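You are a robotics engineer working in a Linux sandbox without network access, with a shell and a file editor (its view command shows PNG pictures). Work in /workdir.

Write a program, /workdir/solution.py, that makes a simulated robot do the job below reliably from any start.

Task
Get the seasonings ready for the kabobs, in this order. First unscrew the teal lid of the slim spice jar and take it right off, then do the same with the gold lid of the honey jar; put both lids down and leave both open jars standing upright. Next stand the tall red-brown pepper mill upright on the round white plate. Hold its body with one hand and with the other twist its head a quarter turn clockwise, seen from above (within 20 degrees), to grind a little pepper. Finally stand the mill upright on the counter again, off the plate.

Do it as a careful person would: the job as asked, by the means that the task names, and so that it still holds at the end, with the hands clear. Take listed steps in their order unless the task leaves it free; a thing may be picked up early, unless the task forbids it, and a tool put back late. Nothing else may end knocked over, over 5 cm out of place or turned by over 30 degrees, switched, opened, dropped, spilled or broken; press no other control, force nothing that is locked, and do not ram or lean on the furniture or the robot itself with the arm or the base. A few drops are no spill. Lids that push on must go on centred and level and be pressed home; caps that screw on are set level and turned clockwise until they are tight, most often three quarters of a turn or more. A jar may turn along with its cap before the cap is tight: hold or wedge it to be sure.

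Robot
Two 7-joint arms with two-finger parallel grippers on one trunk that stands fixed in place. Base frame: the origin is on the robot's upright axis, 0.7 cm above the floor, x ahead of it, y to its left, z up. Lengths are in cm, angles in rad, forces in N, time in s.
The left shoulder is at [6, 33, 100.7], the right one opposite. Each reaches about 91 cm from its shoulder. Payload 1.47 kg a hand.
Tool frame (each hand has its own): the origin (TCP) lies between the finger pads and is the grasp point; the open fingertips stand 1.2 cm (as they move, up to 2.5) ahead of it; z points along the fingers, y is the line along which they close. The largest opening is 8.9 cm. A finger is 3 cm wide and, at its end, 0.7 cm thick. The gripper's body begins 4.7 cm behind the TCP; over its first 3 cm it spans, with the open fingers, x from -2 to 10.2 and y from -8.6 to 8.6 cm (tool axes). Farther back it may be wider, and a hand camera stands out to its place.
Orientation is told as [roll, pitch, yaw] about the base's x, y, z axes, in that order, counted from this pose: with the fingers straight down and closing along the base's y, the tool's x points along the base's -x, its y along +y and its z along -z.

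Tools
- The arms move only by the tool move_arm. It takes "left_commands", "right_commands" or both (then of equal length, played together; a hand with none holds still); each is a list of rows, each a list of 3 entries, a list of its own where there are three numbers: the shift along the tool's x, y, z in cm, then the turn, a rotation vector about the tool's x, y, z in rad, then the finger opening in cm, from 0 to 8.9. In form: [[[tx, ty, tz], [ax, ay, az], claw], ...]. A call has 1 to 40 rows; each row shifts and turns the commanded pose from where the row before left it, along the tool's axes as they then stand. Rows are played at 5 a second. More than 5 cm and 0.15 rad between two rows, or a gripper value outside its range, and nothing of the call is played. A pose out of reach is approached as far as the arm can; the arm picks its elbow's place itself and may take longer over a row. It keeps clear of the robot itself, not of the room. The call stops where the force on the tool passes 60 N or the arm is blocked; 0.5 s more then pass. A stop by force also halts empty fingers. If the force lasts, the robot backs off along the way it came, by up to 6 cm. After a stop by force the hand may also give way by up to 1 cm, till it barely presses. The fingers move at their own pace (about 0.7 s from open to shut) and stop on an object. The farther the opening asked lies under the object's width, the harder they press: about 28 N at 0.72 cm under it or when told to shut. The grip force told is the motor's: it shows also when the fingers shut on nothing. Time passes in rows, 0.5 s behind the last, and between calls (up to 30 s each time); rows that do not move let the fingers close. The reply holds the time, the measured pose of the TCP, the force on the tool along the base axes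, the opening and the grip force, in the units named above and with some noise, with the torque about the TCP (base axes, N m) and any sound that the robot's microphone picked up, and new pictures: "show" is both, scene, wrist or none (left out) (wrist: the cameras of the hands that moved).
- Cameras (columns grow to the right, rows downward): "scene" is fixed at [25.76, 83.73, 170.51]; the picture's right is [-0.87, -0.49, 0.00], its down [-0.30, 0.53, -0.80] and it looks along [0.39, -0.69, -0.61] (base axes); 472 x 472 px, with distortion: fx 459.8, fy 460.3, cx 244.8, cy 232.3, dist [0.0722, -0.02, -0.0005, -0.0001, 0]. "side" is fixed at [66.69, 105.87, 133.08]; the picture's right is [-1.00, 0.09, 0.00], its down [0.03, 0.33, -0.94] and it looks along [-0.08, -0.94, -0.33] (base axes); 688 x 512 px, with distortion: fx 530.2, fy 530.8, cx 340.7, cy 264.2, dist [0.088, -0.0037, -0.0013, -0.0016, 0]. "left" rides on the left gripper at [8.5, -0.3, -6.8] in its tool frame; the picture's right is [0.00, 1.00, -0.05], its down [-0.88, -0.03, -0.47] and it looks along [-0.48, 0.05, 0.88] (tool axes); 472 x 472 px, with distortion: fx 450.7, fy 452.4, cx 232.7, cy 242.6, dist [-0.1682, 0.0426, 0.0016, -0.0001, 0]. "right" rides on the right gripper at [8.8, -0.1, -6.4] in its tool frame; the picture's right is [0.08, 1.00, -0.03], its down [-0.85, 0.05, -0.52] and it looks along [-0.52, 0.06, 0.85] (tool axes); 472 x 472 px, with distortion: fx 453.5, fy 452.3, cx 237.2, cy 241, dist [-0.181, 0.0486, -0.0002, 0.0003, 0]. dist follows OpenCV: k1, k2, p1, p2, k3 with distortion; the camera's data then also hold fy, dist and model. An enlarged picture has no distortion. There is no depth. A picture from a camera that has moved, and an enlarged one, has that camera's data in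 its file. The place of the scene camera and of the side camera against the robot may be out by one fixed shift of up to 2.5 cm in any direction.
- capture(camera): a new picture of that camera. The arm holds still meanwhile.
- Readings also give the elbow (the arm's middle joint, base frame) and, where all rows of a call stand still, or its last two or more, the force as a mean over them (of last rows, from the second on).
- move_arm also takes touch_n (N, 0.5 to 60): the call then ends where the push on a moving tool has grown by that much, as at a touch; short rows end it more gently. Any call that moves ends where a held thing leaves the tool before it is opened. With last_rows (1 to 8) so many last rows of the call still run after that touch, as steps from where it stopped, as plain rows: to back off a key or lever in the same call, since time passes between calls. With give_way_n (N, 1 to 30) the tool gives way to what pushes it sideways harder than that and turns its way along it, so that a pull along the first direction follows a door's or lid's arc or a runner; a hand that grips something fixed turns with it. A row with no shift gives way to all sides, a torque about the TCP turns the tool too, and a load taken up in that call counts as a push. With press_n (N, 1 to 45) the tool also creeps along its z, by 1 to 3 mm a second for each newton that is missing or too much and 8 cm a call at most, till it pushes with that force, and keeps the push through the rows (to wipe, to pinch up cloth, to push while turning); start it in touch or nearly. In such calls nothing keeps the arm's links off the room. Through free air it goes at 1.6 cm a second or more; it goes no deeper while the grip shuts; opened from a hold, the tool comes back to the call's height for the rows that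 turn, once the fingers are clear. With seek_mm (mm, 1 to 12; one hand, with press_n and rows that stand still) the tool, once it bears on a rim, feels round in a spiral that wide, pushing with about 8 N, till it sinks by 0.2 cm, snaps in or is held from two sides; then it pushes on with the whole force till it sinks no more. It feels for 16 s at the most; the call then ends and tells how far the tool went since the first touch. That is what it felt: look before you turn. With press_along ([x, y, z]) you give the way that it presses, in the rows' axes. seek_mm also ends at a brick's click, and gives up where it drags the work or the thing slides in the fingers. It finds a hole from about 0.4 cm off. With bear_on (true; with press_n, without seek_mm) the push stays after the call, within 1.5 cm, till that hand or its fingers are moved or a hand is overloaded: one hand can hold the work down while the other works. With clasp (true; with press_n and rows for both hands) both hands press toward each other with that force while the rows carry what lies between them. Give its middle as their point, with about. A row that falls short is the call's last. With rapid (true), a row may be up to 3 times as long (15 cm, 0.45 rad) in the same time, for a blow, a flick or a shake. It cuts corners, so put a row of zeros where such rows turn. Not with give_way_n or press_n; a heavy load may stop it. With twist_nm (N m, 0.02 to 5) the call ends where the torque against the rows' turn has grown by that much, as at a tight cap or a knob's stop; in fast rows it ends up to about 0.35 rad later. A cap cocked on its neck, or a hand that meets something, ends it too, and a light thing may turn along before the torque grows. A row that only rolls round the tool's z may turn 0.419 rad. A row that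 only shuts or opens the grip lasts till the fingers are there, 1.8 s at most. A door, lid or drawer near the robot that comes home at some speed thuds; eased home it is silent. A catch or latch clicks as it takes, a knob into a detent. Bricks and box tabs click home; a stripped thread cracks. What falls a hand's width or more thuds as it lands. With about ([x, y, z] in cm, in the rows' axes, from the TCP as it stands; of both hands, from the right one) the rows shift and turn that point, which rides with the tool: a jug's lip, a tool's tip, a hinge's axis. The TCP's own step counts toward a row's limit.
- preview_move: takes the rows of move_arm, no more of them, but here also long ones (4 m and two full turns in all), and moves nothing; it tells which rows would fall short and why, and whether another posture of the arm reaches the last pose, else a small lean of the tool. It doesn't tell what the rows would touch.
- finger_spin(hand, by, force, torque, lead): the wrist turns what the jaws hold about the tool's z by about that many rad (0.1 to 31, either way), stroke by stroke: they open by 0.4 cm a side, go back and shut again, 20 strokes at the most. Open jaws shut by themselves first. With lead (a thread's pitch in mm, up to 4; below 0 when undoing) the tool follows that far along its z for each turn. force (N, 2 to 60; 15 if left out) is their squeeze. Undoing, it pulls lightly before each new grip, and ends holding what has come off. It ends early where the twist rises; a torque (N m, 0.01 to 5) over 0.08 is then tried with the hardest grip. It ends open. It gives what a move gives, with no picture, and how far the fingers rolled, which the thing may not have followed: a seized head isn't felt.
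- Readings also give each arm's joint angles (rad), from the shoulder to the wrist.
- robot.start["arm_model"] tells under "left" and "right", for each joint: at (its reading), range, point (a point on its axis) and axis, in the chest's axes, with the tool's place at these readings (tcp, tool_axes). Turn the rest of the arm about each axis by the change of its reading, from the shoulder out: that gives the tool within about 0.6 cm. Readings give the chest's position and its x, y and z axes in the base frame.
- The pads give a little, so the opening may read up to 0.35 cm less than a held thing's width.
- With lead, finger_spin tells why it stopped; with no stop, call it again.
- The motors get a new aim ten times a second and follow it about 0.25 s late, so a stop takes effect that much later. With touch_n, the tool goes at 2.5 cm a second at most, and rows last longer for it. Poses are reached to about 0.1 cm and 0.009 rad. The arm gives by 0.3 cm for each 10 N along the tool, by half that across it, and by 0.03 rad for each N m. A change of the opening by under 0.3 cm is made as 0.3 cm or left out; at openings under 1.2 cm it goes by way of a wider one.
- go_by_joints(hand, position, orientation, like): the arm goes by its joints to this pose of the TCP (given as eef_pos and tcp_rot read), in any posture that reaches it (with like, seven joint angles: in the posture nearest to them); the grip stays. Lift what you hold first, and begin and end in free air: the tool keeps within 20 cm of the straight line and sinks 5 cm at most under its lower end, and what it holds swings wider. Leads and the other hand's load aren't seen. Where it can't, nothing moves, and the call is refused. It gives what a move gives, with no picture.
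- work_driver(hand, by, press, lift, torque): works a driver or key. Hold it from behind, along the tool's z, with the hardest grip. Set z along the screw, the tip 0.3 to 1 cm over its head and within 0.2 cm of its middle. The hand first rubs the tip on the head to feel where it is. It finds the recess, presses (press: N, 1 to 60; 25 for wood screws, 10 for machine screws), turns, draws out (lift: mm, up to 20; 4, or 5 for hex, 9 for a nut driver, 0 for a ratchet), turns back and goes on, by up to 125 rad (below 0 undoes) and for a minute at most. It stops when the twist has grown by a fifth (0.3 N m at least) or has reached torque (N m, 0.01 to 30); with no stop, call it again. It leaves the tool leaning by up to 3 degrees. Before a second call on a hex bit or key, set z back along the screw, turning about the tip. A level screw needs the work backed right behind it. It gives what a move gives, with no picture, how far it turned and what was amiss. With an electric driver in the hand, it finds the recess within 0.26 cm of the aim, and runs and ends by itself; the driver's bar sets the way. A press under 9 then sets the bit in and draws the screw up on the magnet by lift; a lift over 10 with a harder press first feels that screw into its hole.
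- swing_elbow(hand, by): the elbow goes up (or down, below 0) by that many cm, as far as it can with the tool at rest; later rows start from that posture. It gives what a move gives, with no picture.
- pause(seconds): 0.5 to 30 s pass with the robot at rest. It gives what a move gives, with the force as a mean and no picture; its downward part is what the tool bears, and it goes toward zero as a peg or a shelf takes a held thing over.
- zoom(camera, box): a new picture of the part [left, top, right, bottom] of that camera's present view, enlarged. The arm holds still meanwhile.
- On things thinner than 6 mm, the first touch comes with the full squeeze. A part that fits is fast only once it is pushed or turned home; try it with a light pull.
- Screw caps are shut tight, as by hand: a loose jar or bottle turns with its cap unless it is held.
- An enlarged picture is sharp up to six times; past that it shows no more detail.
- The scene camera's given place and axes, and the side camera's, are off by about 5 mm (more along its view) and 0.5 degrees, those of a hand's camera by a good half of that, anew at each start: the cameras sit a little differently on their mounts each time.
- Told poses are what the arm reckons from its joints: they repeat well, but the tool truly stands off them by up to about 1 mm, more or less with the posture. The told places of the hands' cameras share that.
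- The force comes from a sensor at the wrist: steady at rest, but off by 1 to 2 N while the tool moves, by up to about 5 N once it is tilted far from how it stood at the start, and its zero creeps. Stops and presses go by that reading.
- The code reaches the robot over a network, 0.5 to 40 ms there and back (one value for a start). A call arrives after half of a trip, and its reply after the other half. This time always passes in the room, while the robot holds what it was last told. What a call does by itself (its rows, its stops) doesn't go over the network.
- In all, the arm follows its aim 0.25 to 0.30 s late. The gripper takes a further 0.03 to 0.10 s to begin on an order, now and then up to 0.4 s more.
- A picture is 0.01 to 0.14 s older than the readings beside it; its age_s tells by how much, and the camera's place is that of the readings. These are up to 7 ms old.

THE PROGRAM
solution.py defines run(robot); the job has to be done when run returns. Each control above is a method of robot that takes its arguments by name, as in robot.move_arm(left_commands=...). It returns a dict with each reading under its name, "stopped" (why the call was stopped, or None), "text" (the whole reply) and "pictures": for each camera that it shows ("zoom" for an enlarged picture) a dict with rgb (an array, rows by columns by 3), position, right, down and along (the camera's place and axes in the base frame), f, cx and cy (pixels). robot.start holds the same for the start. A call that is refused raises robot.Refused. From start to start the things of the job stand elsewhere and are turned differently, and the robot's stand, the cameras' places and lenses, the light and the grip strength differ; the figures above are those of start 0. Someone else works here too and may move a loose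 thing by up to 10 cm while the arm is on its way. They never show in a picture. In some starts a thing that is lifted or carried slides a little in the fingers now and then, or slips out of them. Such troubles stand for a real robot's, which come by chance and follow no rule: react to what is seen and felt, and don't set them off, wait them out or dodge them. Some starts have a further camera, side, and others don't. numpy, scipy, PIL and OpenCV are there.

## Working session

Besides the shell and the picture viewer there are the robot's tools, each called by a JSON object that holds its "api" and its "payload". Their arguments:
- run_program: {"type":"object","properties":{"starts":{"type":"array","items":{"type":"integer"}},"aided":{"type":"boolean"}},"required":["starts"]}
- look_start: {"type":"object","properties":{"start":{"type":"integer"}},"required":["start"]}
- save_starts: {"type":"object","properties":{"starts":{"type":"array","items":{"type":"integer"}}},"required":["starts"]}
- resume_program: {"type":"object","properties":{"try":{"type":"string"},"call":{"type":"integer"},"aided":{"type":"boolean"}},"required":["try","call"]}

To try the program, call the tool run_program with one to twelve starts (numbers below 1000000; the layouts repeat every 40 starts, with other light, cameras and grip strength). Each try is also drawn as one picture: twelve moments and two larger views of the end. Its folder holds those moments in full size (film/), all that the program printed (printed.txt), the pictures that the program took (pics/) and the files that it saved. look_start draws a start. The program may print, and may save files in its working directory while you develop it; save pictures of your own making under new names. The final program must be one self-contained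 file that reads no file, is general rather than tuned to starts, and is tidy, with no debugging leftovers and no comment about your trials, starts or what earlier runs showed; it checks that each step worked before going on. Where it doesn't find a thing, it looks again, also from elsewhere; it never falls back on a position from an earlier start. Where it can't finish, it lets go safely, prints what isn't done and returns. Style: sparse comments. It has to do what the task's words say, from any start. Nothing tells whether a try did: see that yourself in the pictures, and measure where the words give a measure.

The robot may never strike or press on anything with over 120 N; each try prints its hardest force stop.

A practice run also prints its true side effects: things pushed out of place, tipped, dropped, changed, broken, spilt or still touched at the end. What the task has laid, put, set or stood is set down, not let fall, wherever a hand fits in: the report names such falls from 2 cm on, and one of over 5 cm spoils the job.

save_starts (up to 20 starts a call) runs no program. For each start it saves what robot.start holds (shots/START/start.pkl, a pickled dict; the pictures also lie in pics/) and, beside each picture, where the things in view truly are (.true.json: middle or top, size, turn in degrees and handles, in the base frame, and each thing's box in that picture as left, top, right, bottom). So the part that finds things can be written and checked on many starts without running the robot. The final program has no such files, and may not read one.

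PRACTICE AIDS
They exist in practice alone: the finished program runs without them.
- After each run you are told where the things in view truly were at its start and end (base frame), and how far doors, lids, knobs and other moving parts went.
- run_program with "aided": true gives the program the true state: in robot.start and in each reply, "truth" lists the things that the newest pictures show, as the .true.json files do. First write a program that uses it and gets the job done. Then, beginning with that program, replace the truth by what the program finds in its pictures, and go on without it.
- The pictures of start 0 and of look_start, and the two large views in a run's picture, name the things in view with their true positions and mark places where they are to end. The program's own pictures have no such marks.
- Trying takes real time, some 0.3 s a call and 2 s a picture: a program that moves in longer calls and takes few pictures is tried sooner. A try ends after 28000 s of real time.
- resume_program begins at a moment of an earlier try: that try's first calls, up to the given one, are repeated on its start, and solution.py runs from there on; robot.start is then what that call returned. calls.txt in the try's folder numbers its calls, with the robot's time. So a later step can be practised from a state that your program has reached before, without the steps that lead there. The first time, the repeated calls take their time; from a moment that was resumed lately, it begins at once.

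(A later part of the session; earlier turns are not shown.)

View /workdir/pics/a.png

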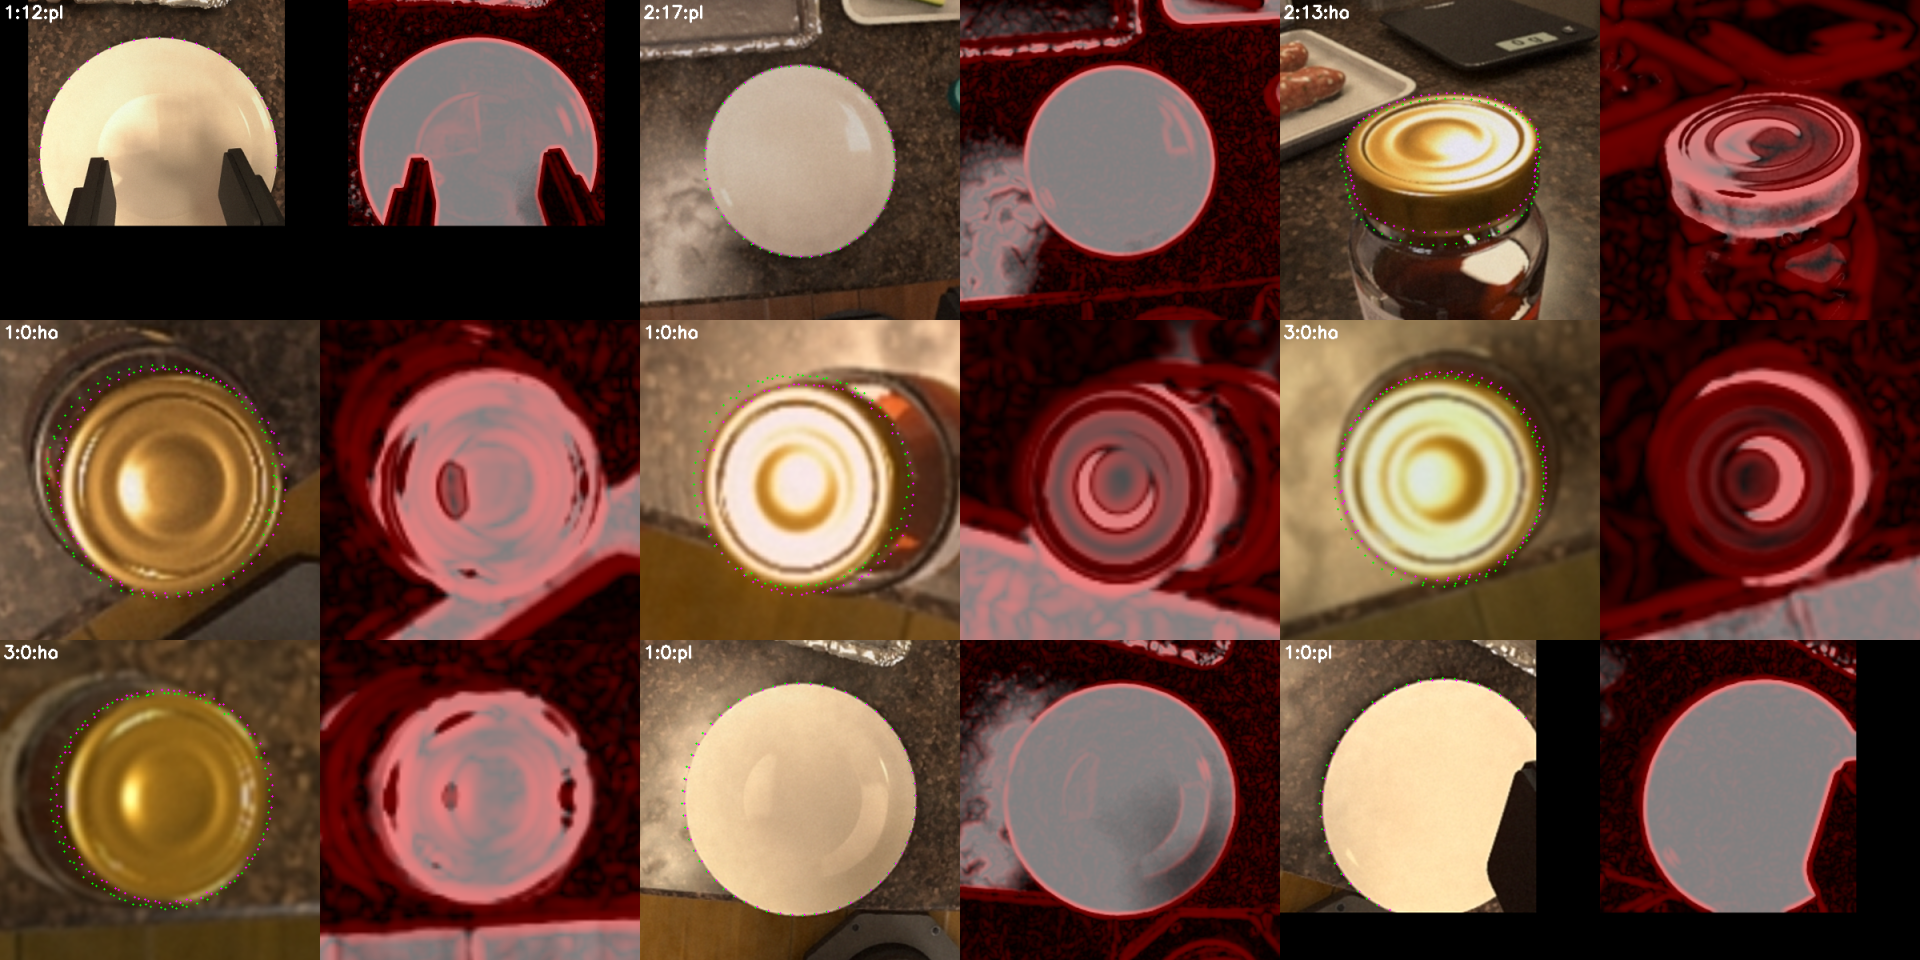

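```bash
cd /workdir && ls . src src_v1 dev runs | head -150 && wc -l src/*.py && cat src/a_head.py src/b_see.py
```

```text
.:
__pycache__
dev
pics
runs
shots
solution.py
src
src_v1
start0
tab.py

dev:
base0.py
build.sh
carries.py
e1.py
e2.py
e3.py
e4.py
e5.py
e6.py
e7.py
fix.py
keep.py
lg.sh
log.py
looks.py
mont.py
rect.py
t_close.py
t_fit.py
t_plan.py
t_see.py
v1.py
v2.py
v3.py
v4.py
v_fit.py

runs:
003_start0
004_start0
005_start0
006_start0
007_start40
007_start41
007_start42
007_start43
007_start45
007_start46
007_start49
007_start52
007_start62
007_start65
007_start74
007_start78
008_start0
009_start1
009_start2
009_start25
009_start3
009_start4
009_start5
009_start6
009_start9
010_start4
011_start4

src:
a_head.py
b_see.py
c_arm.py
d_plan.py
e_job.py

src_v1:
a_head.py
b_see.py
c_arm.py
d_plan.py
e_job.py
   67 src/a_head.py
  287 src/b_see.py
  170 src/c_arm.py
  362 src/d_plan.py
  393 src/e_job.py
 1279 total
"""Opens the spice jar and the honey jar, then grinds pepper on the plate.

Lengths are in cm and angles in degrees. A pose is (x, y, z, heading, pitch): the fingers
close along a level line and point along the heading, pitch degrees below the horizon.
"""
from dataclasses import dataclass
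from itertools import combinations, product

import cv2
import numpy as np
from scipy import ndimage
from scipy.optimize import least_squares
from scipy.sparse import csr_matrix
from scipy.sparse.csgraph import dijkstra
from scipy.spatial import cKDTree
from scipy.spatial.transform import Rotation

FINGERS_DOWN = np.diag([-1.0, 1.0, -1.0])
USUAL_COUNTER_HEIGHT = 91.0

LID_SEAT = 8.6
HEAD_HEIGHT = 21.1
PLATE_FLOOR = 0.65
MILL_PROFILE = [(0, 2.85), (1.5, 2.9), (2.6, 2.85), (3.5, 2.6), (6, 2.3), (8.5, 2.0), (11, 1.9), (14, 2.0),
                (18, 2.3), (19.7, 2.35), (20.4, 2.55), (21.1, 2.82), (21.8, 2.6), (22.4, 1.9)]


class Setback(Exception):
    """A step did not work out; it may be tried again."""


def unit(heading):
    a = np.radians(heading)
    return np.stack([np.cos(a), np.sin(a)], -1)


def bearing(vector):
    return np.degrees(np.arctan2(vector[..., 1], vector[..., 0]))


def length(vector):
    return np.linalg.norm(vector, axis=-1)


def ramp(value, zero, one):
    return np.clip((value - zero) / (one - zero), 0, 1)


def at_height(xy, z):
    xy = np.asarray(xy, float)
    return np.stack(np.broadcast_arrays(xy[..., 0], xy[..., 1], z), -1)


def blur(image, sigma):
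    return cv2.GaussianBlur(image, (0, 0), sigma)


def morph(mask, operation, radius):
    kernel = cv2.getStructuringElement(cv2.MORPH_ELLIPSE, (2 * radius + 1, 2 * radius + 1))
    return cv2.morphologyEx(mask.astype(np.uint8), operation, kernel) > 0


def sample(image, pixels):
    """Values of a one-channel image at (column, row) positions."""
    return ndimage.map_coordinates(image, [pixels[..., 1], pixels[..., 0]], order=1, mode="nearest")


# ---------------------------------------------------------------- seeing

class View:
    """A hand camera's picture with its geometry."""

    def __init__(self, picture, hand, tcp, tool, gap):
        self.hand = hand
        self.rgb = blur(picture["rgb"].astype(np.float32), 0.8)
        self.focal = np.array([picture["f"], picture.get("fy", picture["f"])])
        self.centre = np.array([picture["cx"], picture["cy"]])
        self.dist = np.array(picture.get("dist", np.zeros(5)), float)
        self.told_eye = np.array(picture["position"], float)
        self.told_axes = np.column_stack([picture["right"], picture["down"], picture["along"]])
        self.remount(np.zeros(6))
        self.clear = np.zeros(self.rgb.shape[:2], np.float32)
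        self.clear[2:-2, 2:-2] = 1
        for side in (-1, 1):
            corners = product((-1.7, 1.7), (side * (gap / 2 - 0.5), side * (gap / 2 + 2)), (-4, fingertip(gap) + 0.5))
            self.fill(self.clear, tcp + np.array(list(corners)) @ tool.T, 0)
        self.tones, self.edge_maps = None, {}

    def remount(self, error):
        self.eye = self.told_eye + self.told_axes @ error[:3]
        self.axes = self.told_axes @ Rotation.from_rotvec(error[3:]).as_matrix()

    def rays(self, points):
        return (points - self.eye) @ self.axes

    def hits(self, rays, z):
        ways = rays @ self.axes.T
        return (self.eye + ways * (z - self.eye[2]) / ways[:, 2:])[:, :2]

    def project(self, points):
        rays = self.rays(points)
        depth = np.maximum(rays[..., 2], 0.5)
        x, y = rays[..., 0] / depth, rays[..., 1] / depth
        k1, k2, p1, p2, k3 = self.dist
        rr = np.minimum(x * x + y * y, 1)
        gain = 1 + rr * (k1 + rr * (k2 + rr * k3))
        bent = [x * gain + 2 * p1 * x * y + p2 * (rr + 2 * x * x), y * gain + p1 * (rr + 2 * y * y) + 2 * p2 * x * y]
        return (np.stack(bent, -1) * self.focal + self.centre).astype(np.float32)

    def shows(self, pixels):
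        return sample(self.clear, pixels) > 0.9

    def fill(self, mask, points, value):
        hull = cv2.convexHull(np.round(self.project(points).reshape(-1, 2) * 16).astype(np.int32))
        cv2.fillConvexPoly(mask, hull, value, shift=4)

    def balance(self, counter_rgb):
        """Redness, yellowness and lightness against the counter, which cancels light and colour cast."""
        r, g, b = np.moveaxis(np.log((self.rgb + 4) / (np.float32(counter_rgb) + 4)), -1, 0)
        self.tones = r - g, g - b, g

    def likeness(self, colour):
        red, yellow, light = self.tones
        glare = ramp(self.rgb[..., 0], 215, 245) * ramp(self.rgb[..., 1], 180, 220)
        if colour == "teal":
            return ramp(red, -0.22, -0.45) * ramp(yellow, 0.3, 0.15) * ramp(yellow, -0.6, -0.4) * (1 - glare)
        if colour == "gold":
            gold = ramp(yellow, 0.12, 0.35) * ramp(abs(red), 0.45, 0.25) * ramp(light, -0.9, -0.1)
            return np.maximum(gold, 0.6 * glare)
        if colour == "red":
            return ramp(red, 0.22, 0.5)
        return np.maximum(ramp(light, 0.45, 0.9) * ramp(yellow, 0.25, 0.1) * ramp(red, 0.15, 0), glare)

    def edges(self, scale):
        """The two components of clean, oriented edges, for things seen at this many pixels per cm."""
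        level = int(np.clip(np.log(scale / 8) / np.log(1.5), 0, 5))
        if level not in self.edge_maps:
            sigma = 0.6 * 1.5 ** level
            tones = blur(np.dstack(self.tones) * np.float32([2, 1, 1]), sigma)
            u, v = (cv2.Sobel(tones, -1, dx, 1 - dx, scale=(sigma + 0.8) / 3) for dx in (1, 0))
            uu, vv, uv = (blur(term.sum(-1), 1.6 * sigma) for term in (u * u, v * v, u * v))
            self.edge_maps[level] = np.stack([uu - vv, 2 * uv]) / (uu + vv + EDGE_C * np.sqrt(uu + vv) + 1e-4)
        return self.edge_maps[level]


EDGE_C = 0.2


class Shape:
    """An upright round thing, from its (height, radius) profile; glass has no colour."""

    def __init__(self, colour, profile, spread=0.015):
        self.colour, self.spread = colour, spread
        heights, radii = np.array(profile, float).T
        self.heights = np.union1d(heights, np.arange(heights[0], heights[-1], 0.5))
        self.radii = np.interp(self.heights, heights, radii)
        self.rings = at_height(self.radii[:, None, None] * unit(np.arange(0, 360, 6)), self.heights[:, None])

    def hides(self, eye, points):
        """Whether the lines of sight to these points, both taken from the foot, meet the shape."""
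        ways = points - eye[:, None]
        shares = (self.heights[::4] - eye[:, None, 2:]) / (ways[..., 2:] - 1e-6)
        crossings = eye[:, None, None, :2] + shares[..., None] * ways[:, :, None, :2]
        return (length(crossings) < 1.15 * self.radii[::4]).any(-1)

    def votes(self, views, feet):
        """How well the colour fills the shape, and ends with it, with its foot at each of these places."""
        levels = np.unique(np.linspace(len(self.heights) - 1, 0, 1 + len(self.heights) // 8).astype(int))
        inner, outer = (self.rings[levels, ::5].reshape(-1, 3) * [k, k, 1] for k in (0.7, 1.35))
        total, weight = np.zeros(len(feet)), np.full(len(feet), 0.2)
        for view in views:
            like = blur(view.likeness(self.colour), 1.5)
            near = np.flatnonzero(view.shows(view.project(feet[:, None] + inner[::6])).any(1))
            inside, outside = (view.project(feet[near, None] + points) for points in (inner, outer))
            seen, beside = view.shows(inside), view.shows(outside) & ~self.hides(view.eye - feet[near], outer)
            spill = (beside * sample(like, outside)).sum(1) / (beside.sum(1) + 0.1)
            total[near] += (seen * sample(like, inside)).mean(1) * (1 - 0.9 * spill)
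            weight[near] += seen.mean(1)
        return total / weight

    def outline(self, view, foot, size):
        """Points spread evenly along the silhouette in sight, with their pixels and outward normals."""
        rings = foot + self.rings * [size, size, 1]
        mask = np.zeros(view.clear.shape, np.uint8)
        for k in range(max(len(rings) - 1, 1)):
            view.fill(mask, rings[k:k + 2], 1)
        border = np.vstack([np.zeros((1, 1, 2)), *cv2.findContours(mask, cv2.RETR_EXTERNAL, cv2.CHAIN_APPROX_NONE)[0]])
        border = border[np.linspace(0, len(border) - 1, 100).astype(int), 0]
        pixels = view.project(rings).reshape(-1, 2)
        picked = cKDTree(pixels).query(border[view.shows(border)])[1]
        soft, pixels = blur(np.float32(mask), 2.5), pixels[picked]
        normals = np.stack([sample(soft, pixels - d) - sample(soft, pixels + d) for d in np.eye(2)], -1)
        return self.rings.reshape(-1, 3)[picked], pixels, normals / (length(normals)[:, None] + 1e-6)

    def agreement(self, views, state, steps):
        """How well the silhouette lies on edges, for each step from this (x, y, z, size)."""
        states, total, count = (state + steps)[:, None], np.zeros(len(steps)), 0
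        for view in views:
            points, _, normals = self.outline(view, state[:3], state[3])
            if len(points) < 10:
                continue
            scale = view.focal[0] / length(state[:3] + points - view.eye)
            pixels = view.project(states[..., :3] + points + (states[..., 3:] - 1) * points * [1, 1, 0])
            straight, slanted = (sample(part, pixels) for part in view.edges(np.median(scale)))
            score = straight * (normals[:, 0] ** 2 - normals[:, 1] ** 2) + slanted * 2 * normals.prod(1)
            if self.colour:
                like, out = blur(view.likeness(self.colour), 1), normals * (0.3 * scale[:, None] + 1)
                score *= (1 - 0.7 * sample(like, pixels + out)) * (0.7 + 0.3 * sample(like, pixels - out))
            total, count = total + score.sum(1), count + len(points)
        return total / max(count, 55)

    def fit(self, views, foot):
        """Lays the silhouette on the pictures' edges: gives the agreement, the foot and the size."""
        views = [view for view in views if view.shows(view.project(foot + self.rings[::4, ::5])).any()]
        start = state = np.r_[foot, 1.0]
        wide, few, three = np.linspace(-1.5, 1.5, 21), np.linspace(-1, 1, 5), np.arange(-1, 2)
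        sizes = self.spread * few if self.spread > 0.02 else [0]
        for axes in [(wide, wide, [0], sizes)] + [(k * few, k * few, k / 2 * three, k / 20 * three) for k in (0.3, 0.2, 0.08)]:
            steps = np.array(list(product(*axes)))
            strain = ((state + steps - start) / [25, 25, 2, 9 * self.spread]) ** 2
            scores = self.agreement(views, state, steps) - strain.sum(1)
            state = state + steps[scores.argmax()]
        return scores.max(), state[:3], state[3]

    def candidates(self, views, feet):
        votes = self.votes(views, feet) if self.colour else 0.6 - length(feet - feet[0]) / 60
        for _ in range(3 if self.colour else 60):
            k = votes.argmax()
            if votes[k] < 0.12:
                break
            yield (votes[k], *self.fit(views, feet[k]))
            votes[length(feet - feet[k]) < (max(2.5, self.radii.max() / 2) if self.colour else 2.5)] = 0


class Counter:
    """The counter top, found from where its speckles agree between views."""

    CELL = 0.2
    CORNER = np.array([0.0, -100.0])
    MOUNT_SPREAD = np.array([0.3, 0.3, 0.4, 0.004, 0.004, 0.004])

    def __init__(self):
        self.xy = self.CORNER + self.CELL * np.stack(np.mgrid[:550, :1000], -1)
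        self.z = USUAL_COUNTER_HEIGHT
        self.mounts = {"left": np.zeros(6), "right": np.zeros(6)}
        self.views, self.speckles, self.ties = [], [], []
        self.inward, self.edge = unit(0), 0.0
        self.bare = self.room = None

    def depth(self, xy):
        """Distance behind the front edge."""
        return xy[..., :2] @ self.inward - self.edge

    def room_at(self, xy):
        """Distance to the trays, the bowls and the counter's ends."""
        return sample(self.room, ((xy[..., :2] - self.CORNER) / self.CELL)[..., ::-1])

    def flatten(self, view):
        """The view's fine texture, laid on the counter's plane."""
        pixels = view.project(at_height(self.xy, self.z))
        grey = np.log(view.rgb @ np.float32([0.6, 0.3, 0.1]) + 8)
        flat = cv2.remap(grey, pixels, None, cv2.INTER_LINEAR, borderMode=cv2.BORDER_REPLICATE)
        flat -= blur(flat, 2)
        return flat / (np.sqrt(blur(flat * flat, 3)) + 0.01) * cv2.remap(view.clear, pixels, None, cv2.INTER_NEAREST)

    def match(self, first, second):
        """Pairs of places that show the same speckles in two flattened views."""
        def peak(before, top, after):
            return (before - after) / (2 * (before - 2 * top + after))

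        shared = ndimage.minimum_filter((first * second != 0)[::5, ::5], 9, mode="constant")[::5, ::5]
        pairs = []
        for r, c in np.argwhere(shared[:-1, :-1]) * 25:
            score = cv2.matchTemplate(second[r - 25:r + 26, c - 25:c + 26], first[r - 12:r + 13, c - 12:c + 13],
                                      cv2.TM_CCORR_NORMED)
            p, q = np.unravel_index(score.argmax(), score.shape)
            if score[p, q] > 0.6 and 0 < p < 26 and 0 < q < 26 and (score > 0.7 * score[p, q]).sum() < 10:
                shift = [p - 13 + peak(*score[p - 1:p + 2, q]), q - 13 + peak(*score[p, q - 1:q + 2])]
                pairs.append([self.xy[r, c], self.xy[r, c] + self.CELL * np.array(shift)])
        return at_height(np.reshape(pairs, (-1, 2, 2)), self.z)

    def register(self, view, keep):
        """Ties a view to the earlier ones, which refines the counter's height and the cameras' mounts."""
        flat = self.flatten(view)
        for other, speckles in zip(self.views, self.speckles):
            pairs = self.match(flat, speckles)
            if len(pairs) > 3:
                self.ties.append((view, view.rays(pairs[:, 0]), other, other.rays(pairs[:, 1])))
        if keep:
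            self.views.append(view)
            self.speckles.append(flat)

    def adjust(self):
        def gaps(x):
            self.z = x[0]
            self.mounts = {"left": x[1:7] * self.MOUNT_SPREAD, "right": x[7:] * self.MOUNT_SPREAD}
            for view in views:
                view.remount(self.mounts[view.hand])
            return np.vstack([a.hits(rays_a, self.z) - b.hits(rays_b, self.z) for a, rays_a, b, rays_b in self.ties])

        if not self.ties:
            raise Setback("the counter top was not found")
        views = {tie[0] for tie in self.ties} | set(self.views)
        x = np.r_[self.z, self.mounts["left"] / self.MOUNT_SPREAD, self.mounts["right"] / self.MOUNT_SPREAD]
        for width in (2, 0.6, 0.25, 0.15):
            trust = 1 / (1 + (length(gaps(x))[:, None] / width) ** 2)
            x = least_squares(lambda v: np.r_[(gaps(v) * trust).ravel(), 0.15 * v[1:]], x, max_nfev=4).x
        gaps(x)
        self.speckles = [self.flatten(view) for view in self.views]

    def trace(self):
        """Finds the bare top and its front edge."""
        slopes = [(cv2.Sobel(s, -1, 1, 0), cv2.Sobel(s, -1, 0, 1)) for s in self.speckles]
        energies = [blur(u * u + v * v, 4) + 1 for u, v in slopes]
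        agreed = np.zeros(self.xy.shape[:2], bool)
        for ((u1, v1), e1), ((u2, v2), e2) in combinations(zip(slopes, energies), 2):
            if (u1 * u2).any():
                uu, vv, uv = blur(u1 * u2, 4), blur(v1 * v2, 4), blur(u1 * v2 + v1 * u2, 4)
                # A straight edge agrees in one direction only, speckles in all.
                agreed |= uu + vv - np.hypot(uu - vv, uv) > 0.4 * np.sqrt(e1 * e2)
        self.bare = morph(morph(agreed, cv2.MORPH_CLOSE, 2), cv2.MORPH_OPEN, 8)
        columns = np.flatnonzero(self.bare.any(0))
        points = self.xy[self.bare.argmax(0)[columns], columns]
        if len(points) < 60:
            raise Setback("the counter top was not found")
        best = 0
        for heading in np.arange(-70, 70, 0.2):
            counts = np.histogram(points @ unit(heading), 1000, (0, 100))[0]
            counts = ndimage.gaussian_filter1d(counts.astype(float), 2.5)
            if counts.max() > best:
                best, self.inward, self.edge = counts.max(), unit(heading), counts.argmax() * 0.1

    def chart(self, things):
        """Maps the room that the job's own things have on the counter."""
        between = np.zeros(self.bare.shape, np.uint8)
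        cells = np.int32([(thing.xy - self.CORNER)[::-1] / self.CELL for thing in things])
        cv2.fillConvexPoly(between, cv2.convexHull(cells), 1)
        free = self.bare | morph(between, cv2.MORPH_DILATE, 15)
        for thing in things:
            free |= length(self.xy - thing.xy) < thing.radius + 1.5
        front = self.depth(self.xy) < 1
        free = morph(free | front, cv2.MORPH_CLOSE, 4)
        free = morph(ndimage.binary_fill_holes(morph(free, cv2.MORPH_OPEN, 6)), cv2.MORPH_OPEN, 16)
        self.room = ndimage.distance_transform_edt(free | front) * self.CELL

    def colour_in(self, view):
        for source in [view] + sorted(self.views, key=lambda other: other.hand != view.hand):
            pixels = source.project(at_height(self.xy[::4, ::4][self.bare[::4, ::4]], self.z))
            columns, rows = pixels[source.shows(pixels)].astype(int).T
            if len(rows) > 600:
                break
        return np.median(source.rgb[rows, columns], axis=0)
```

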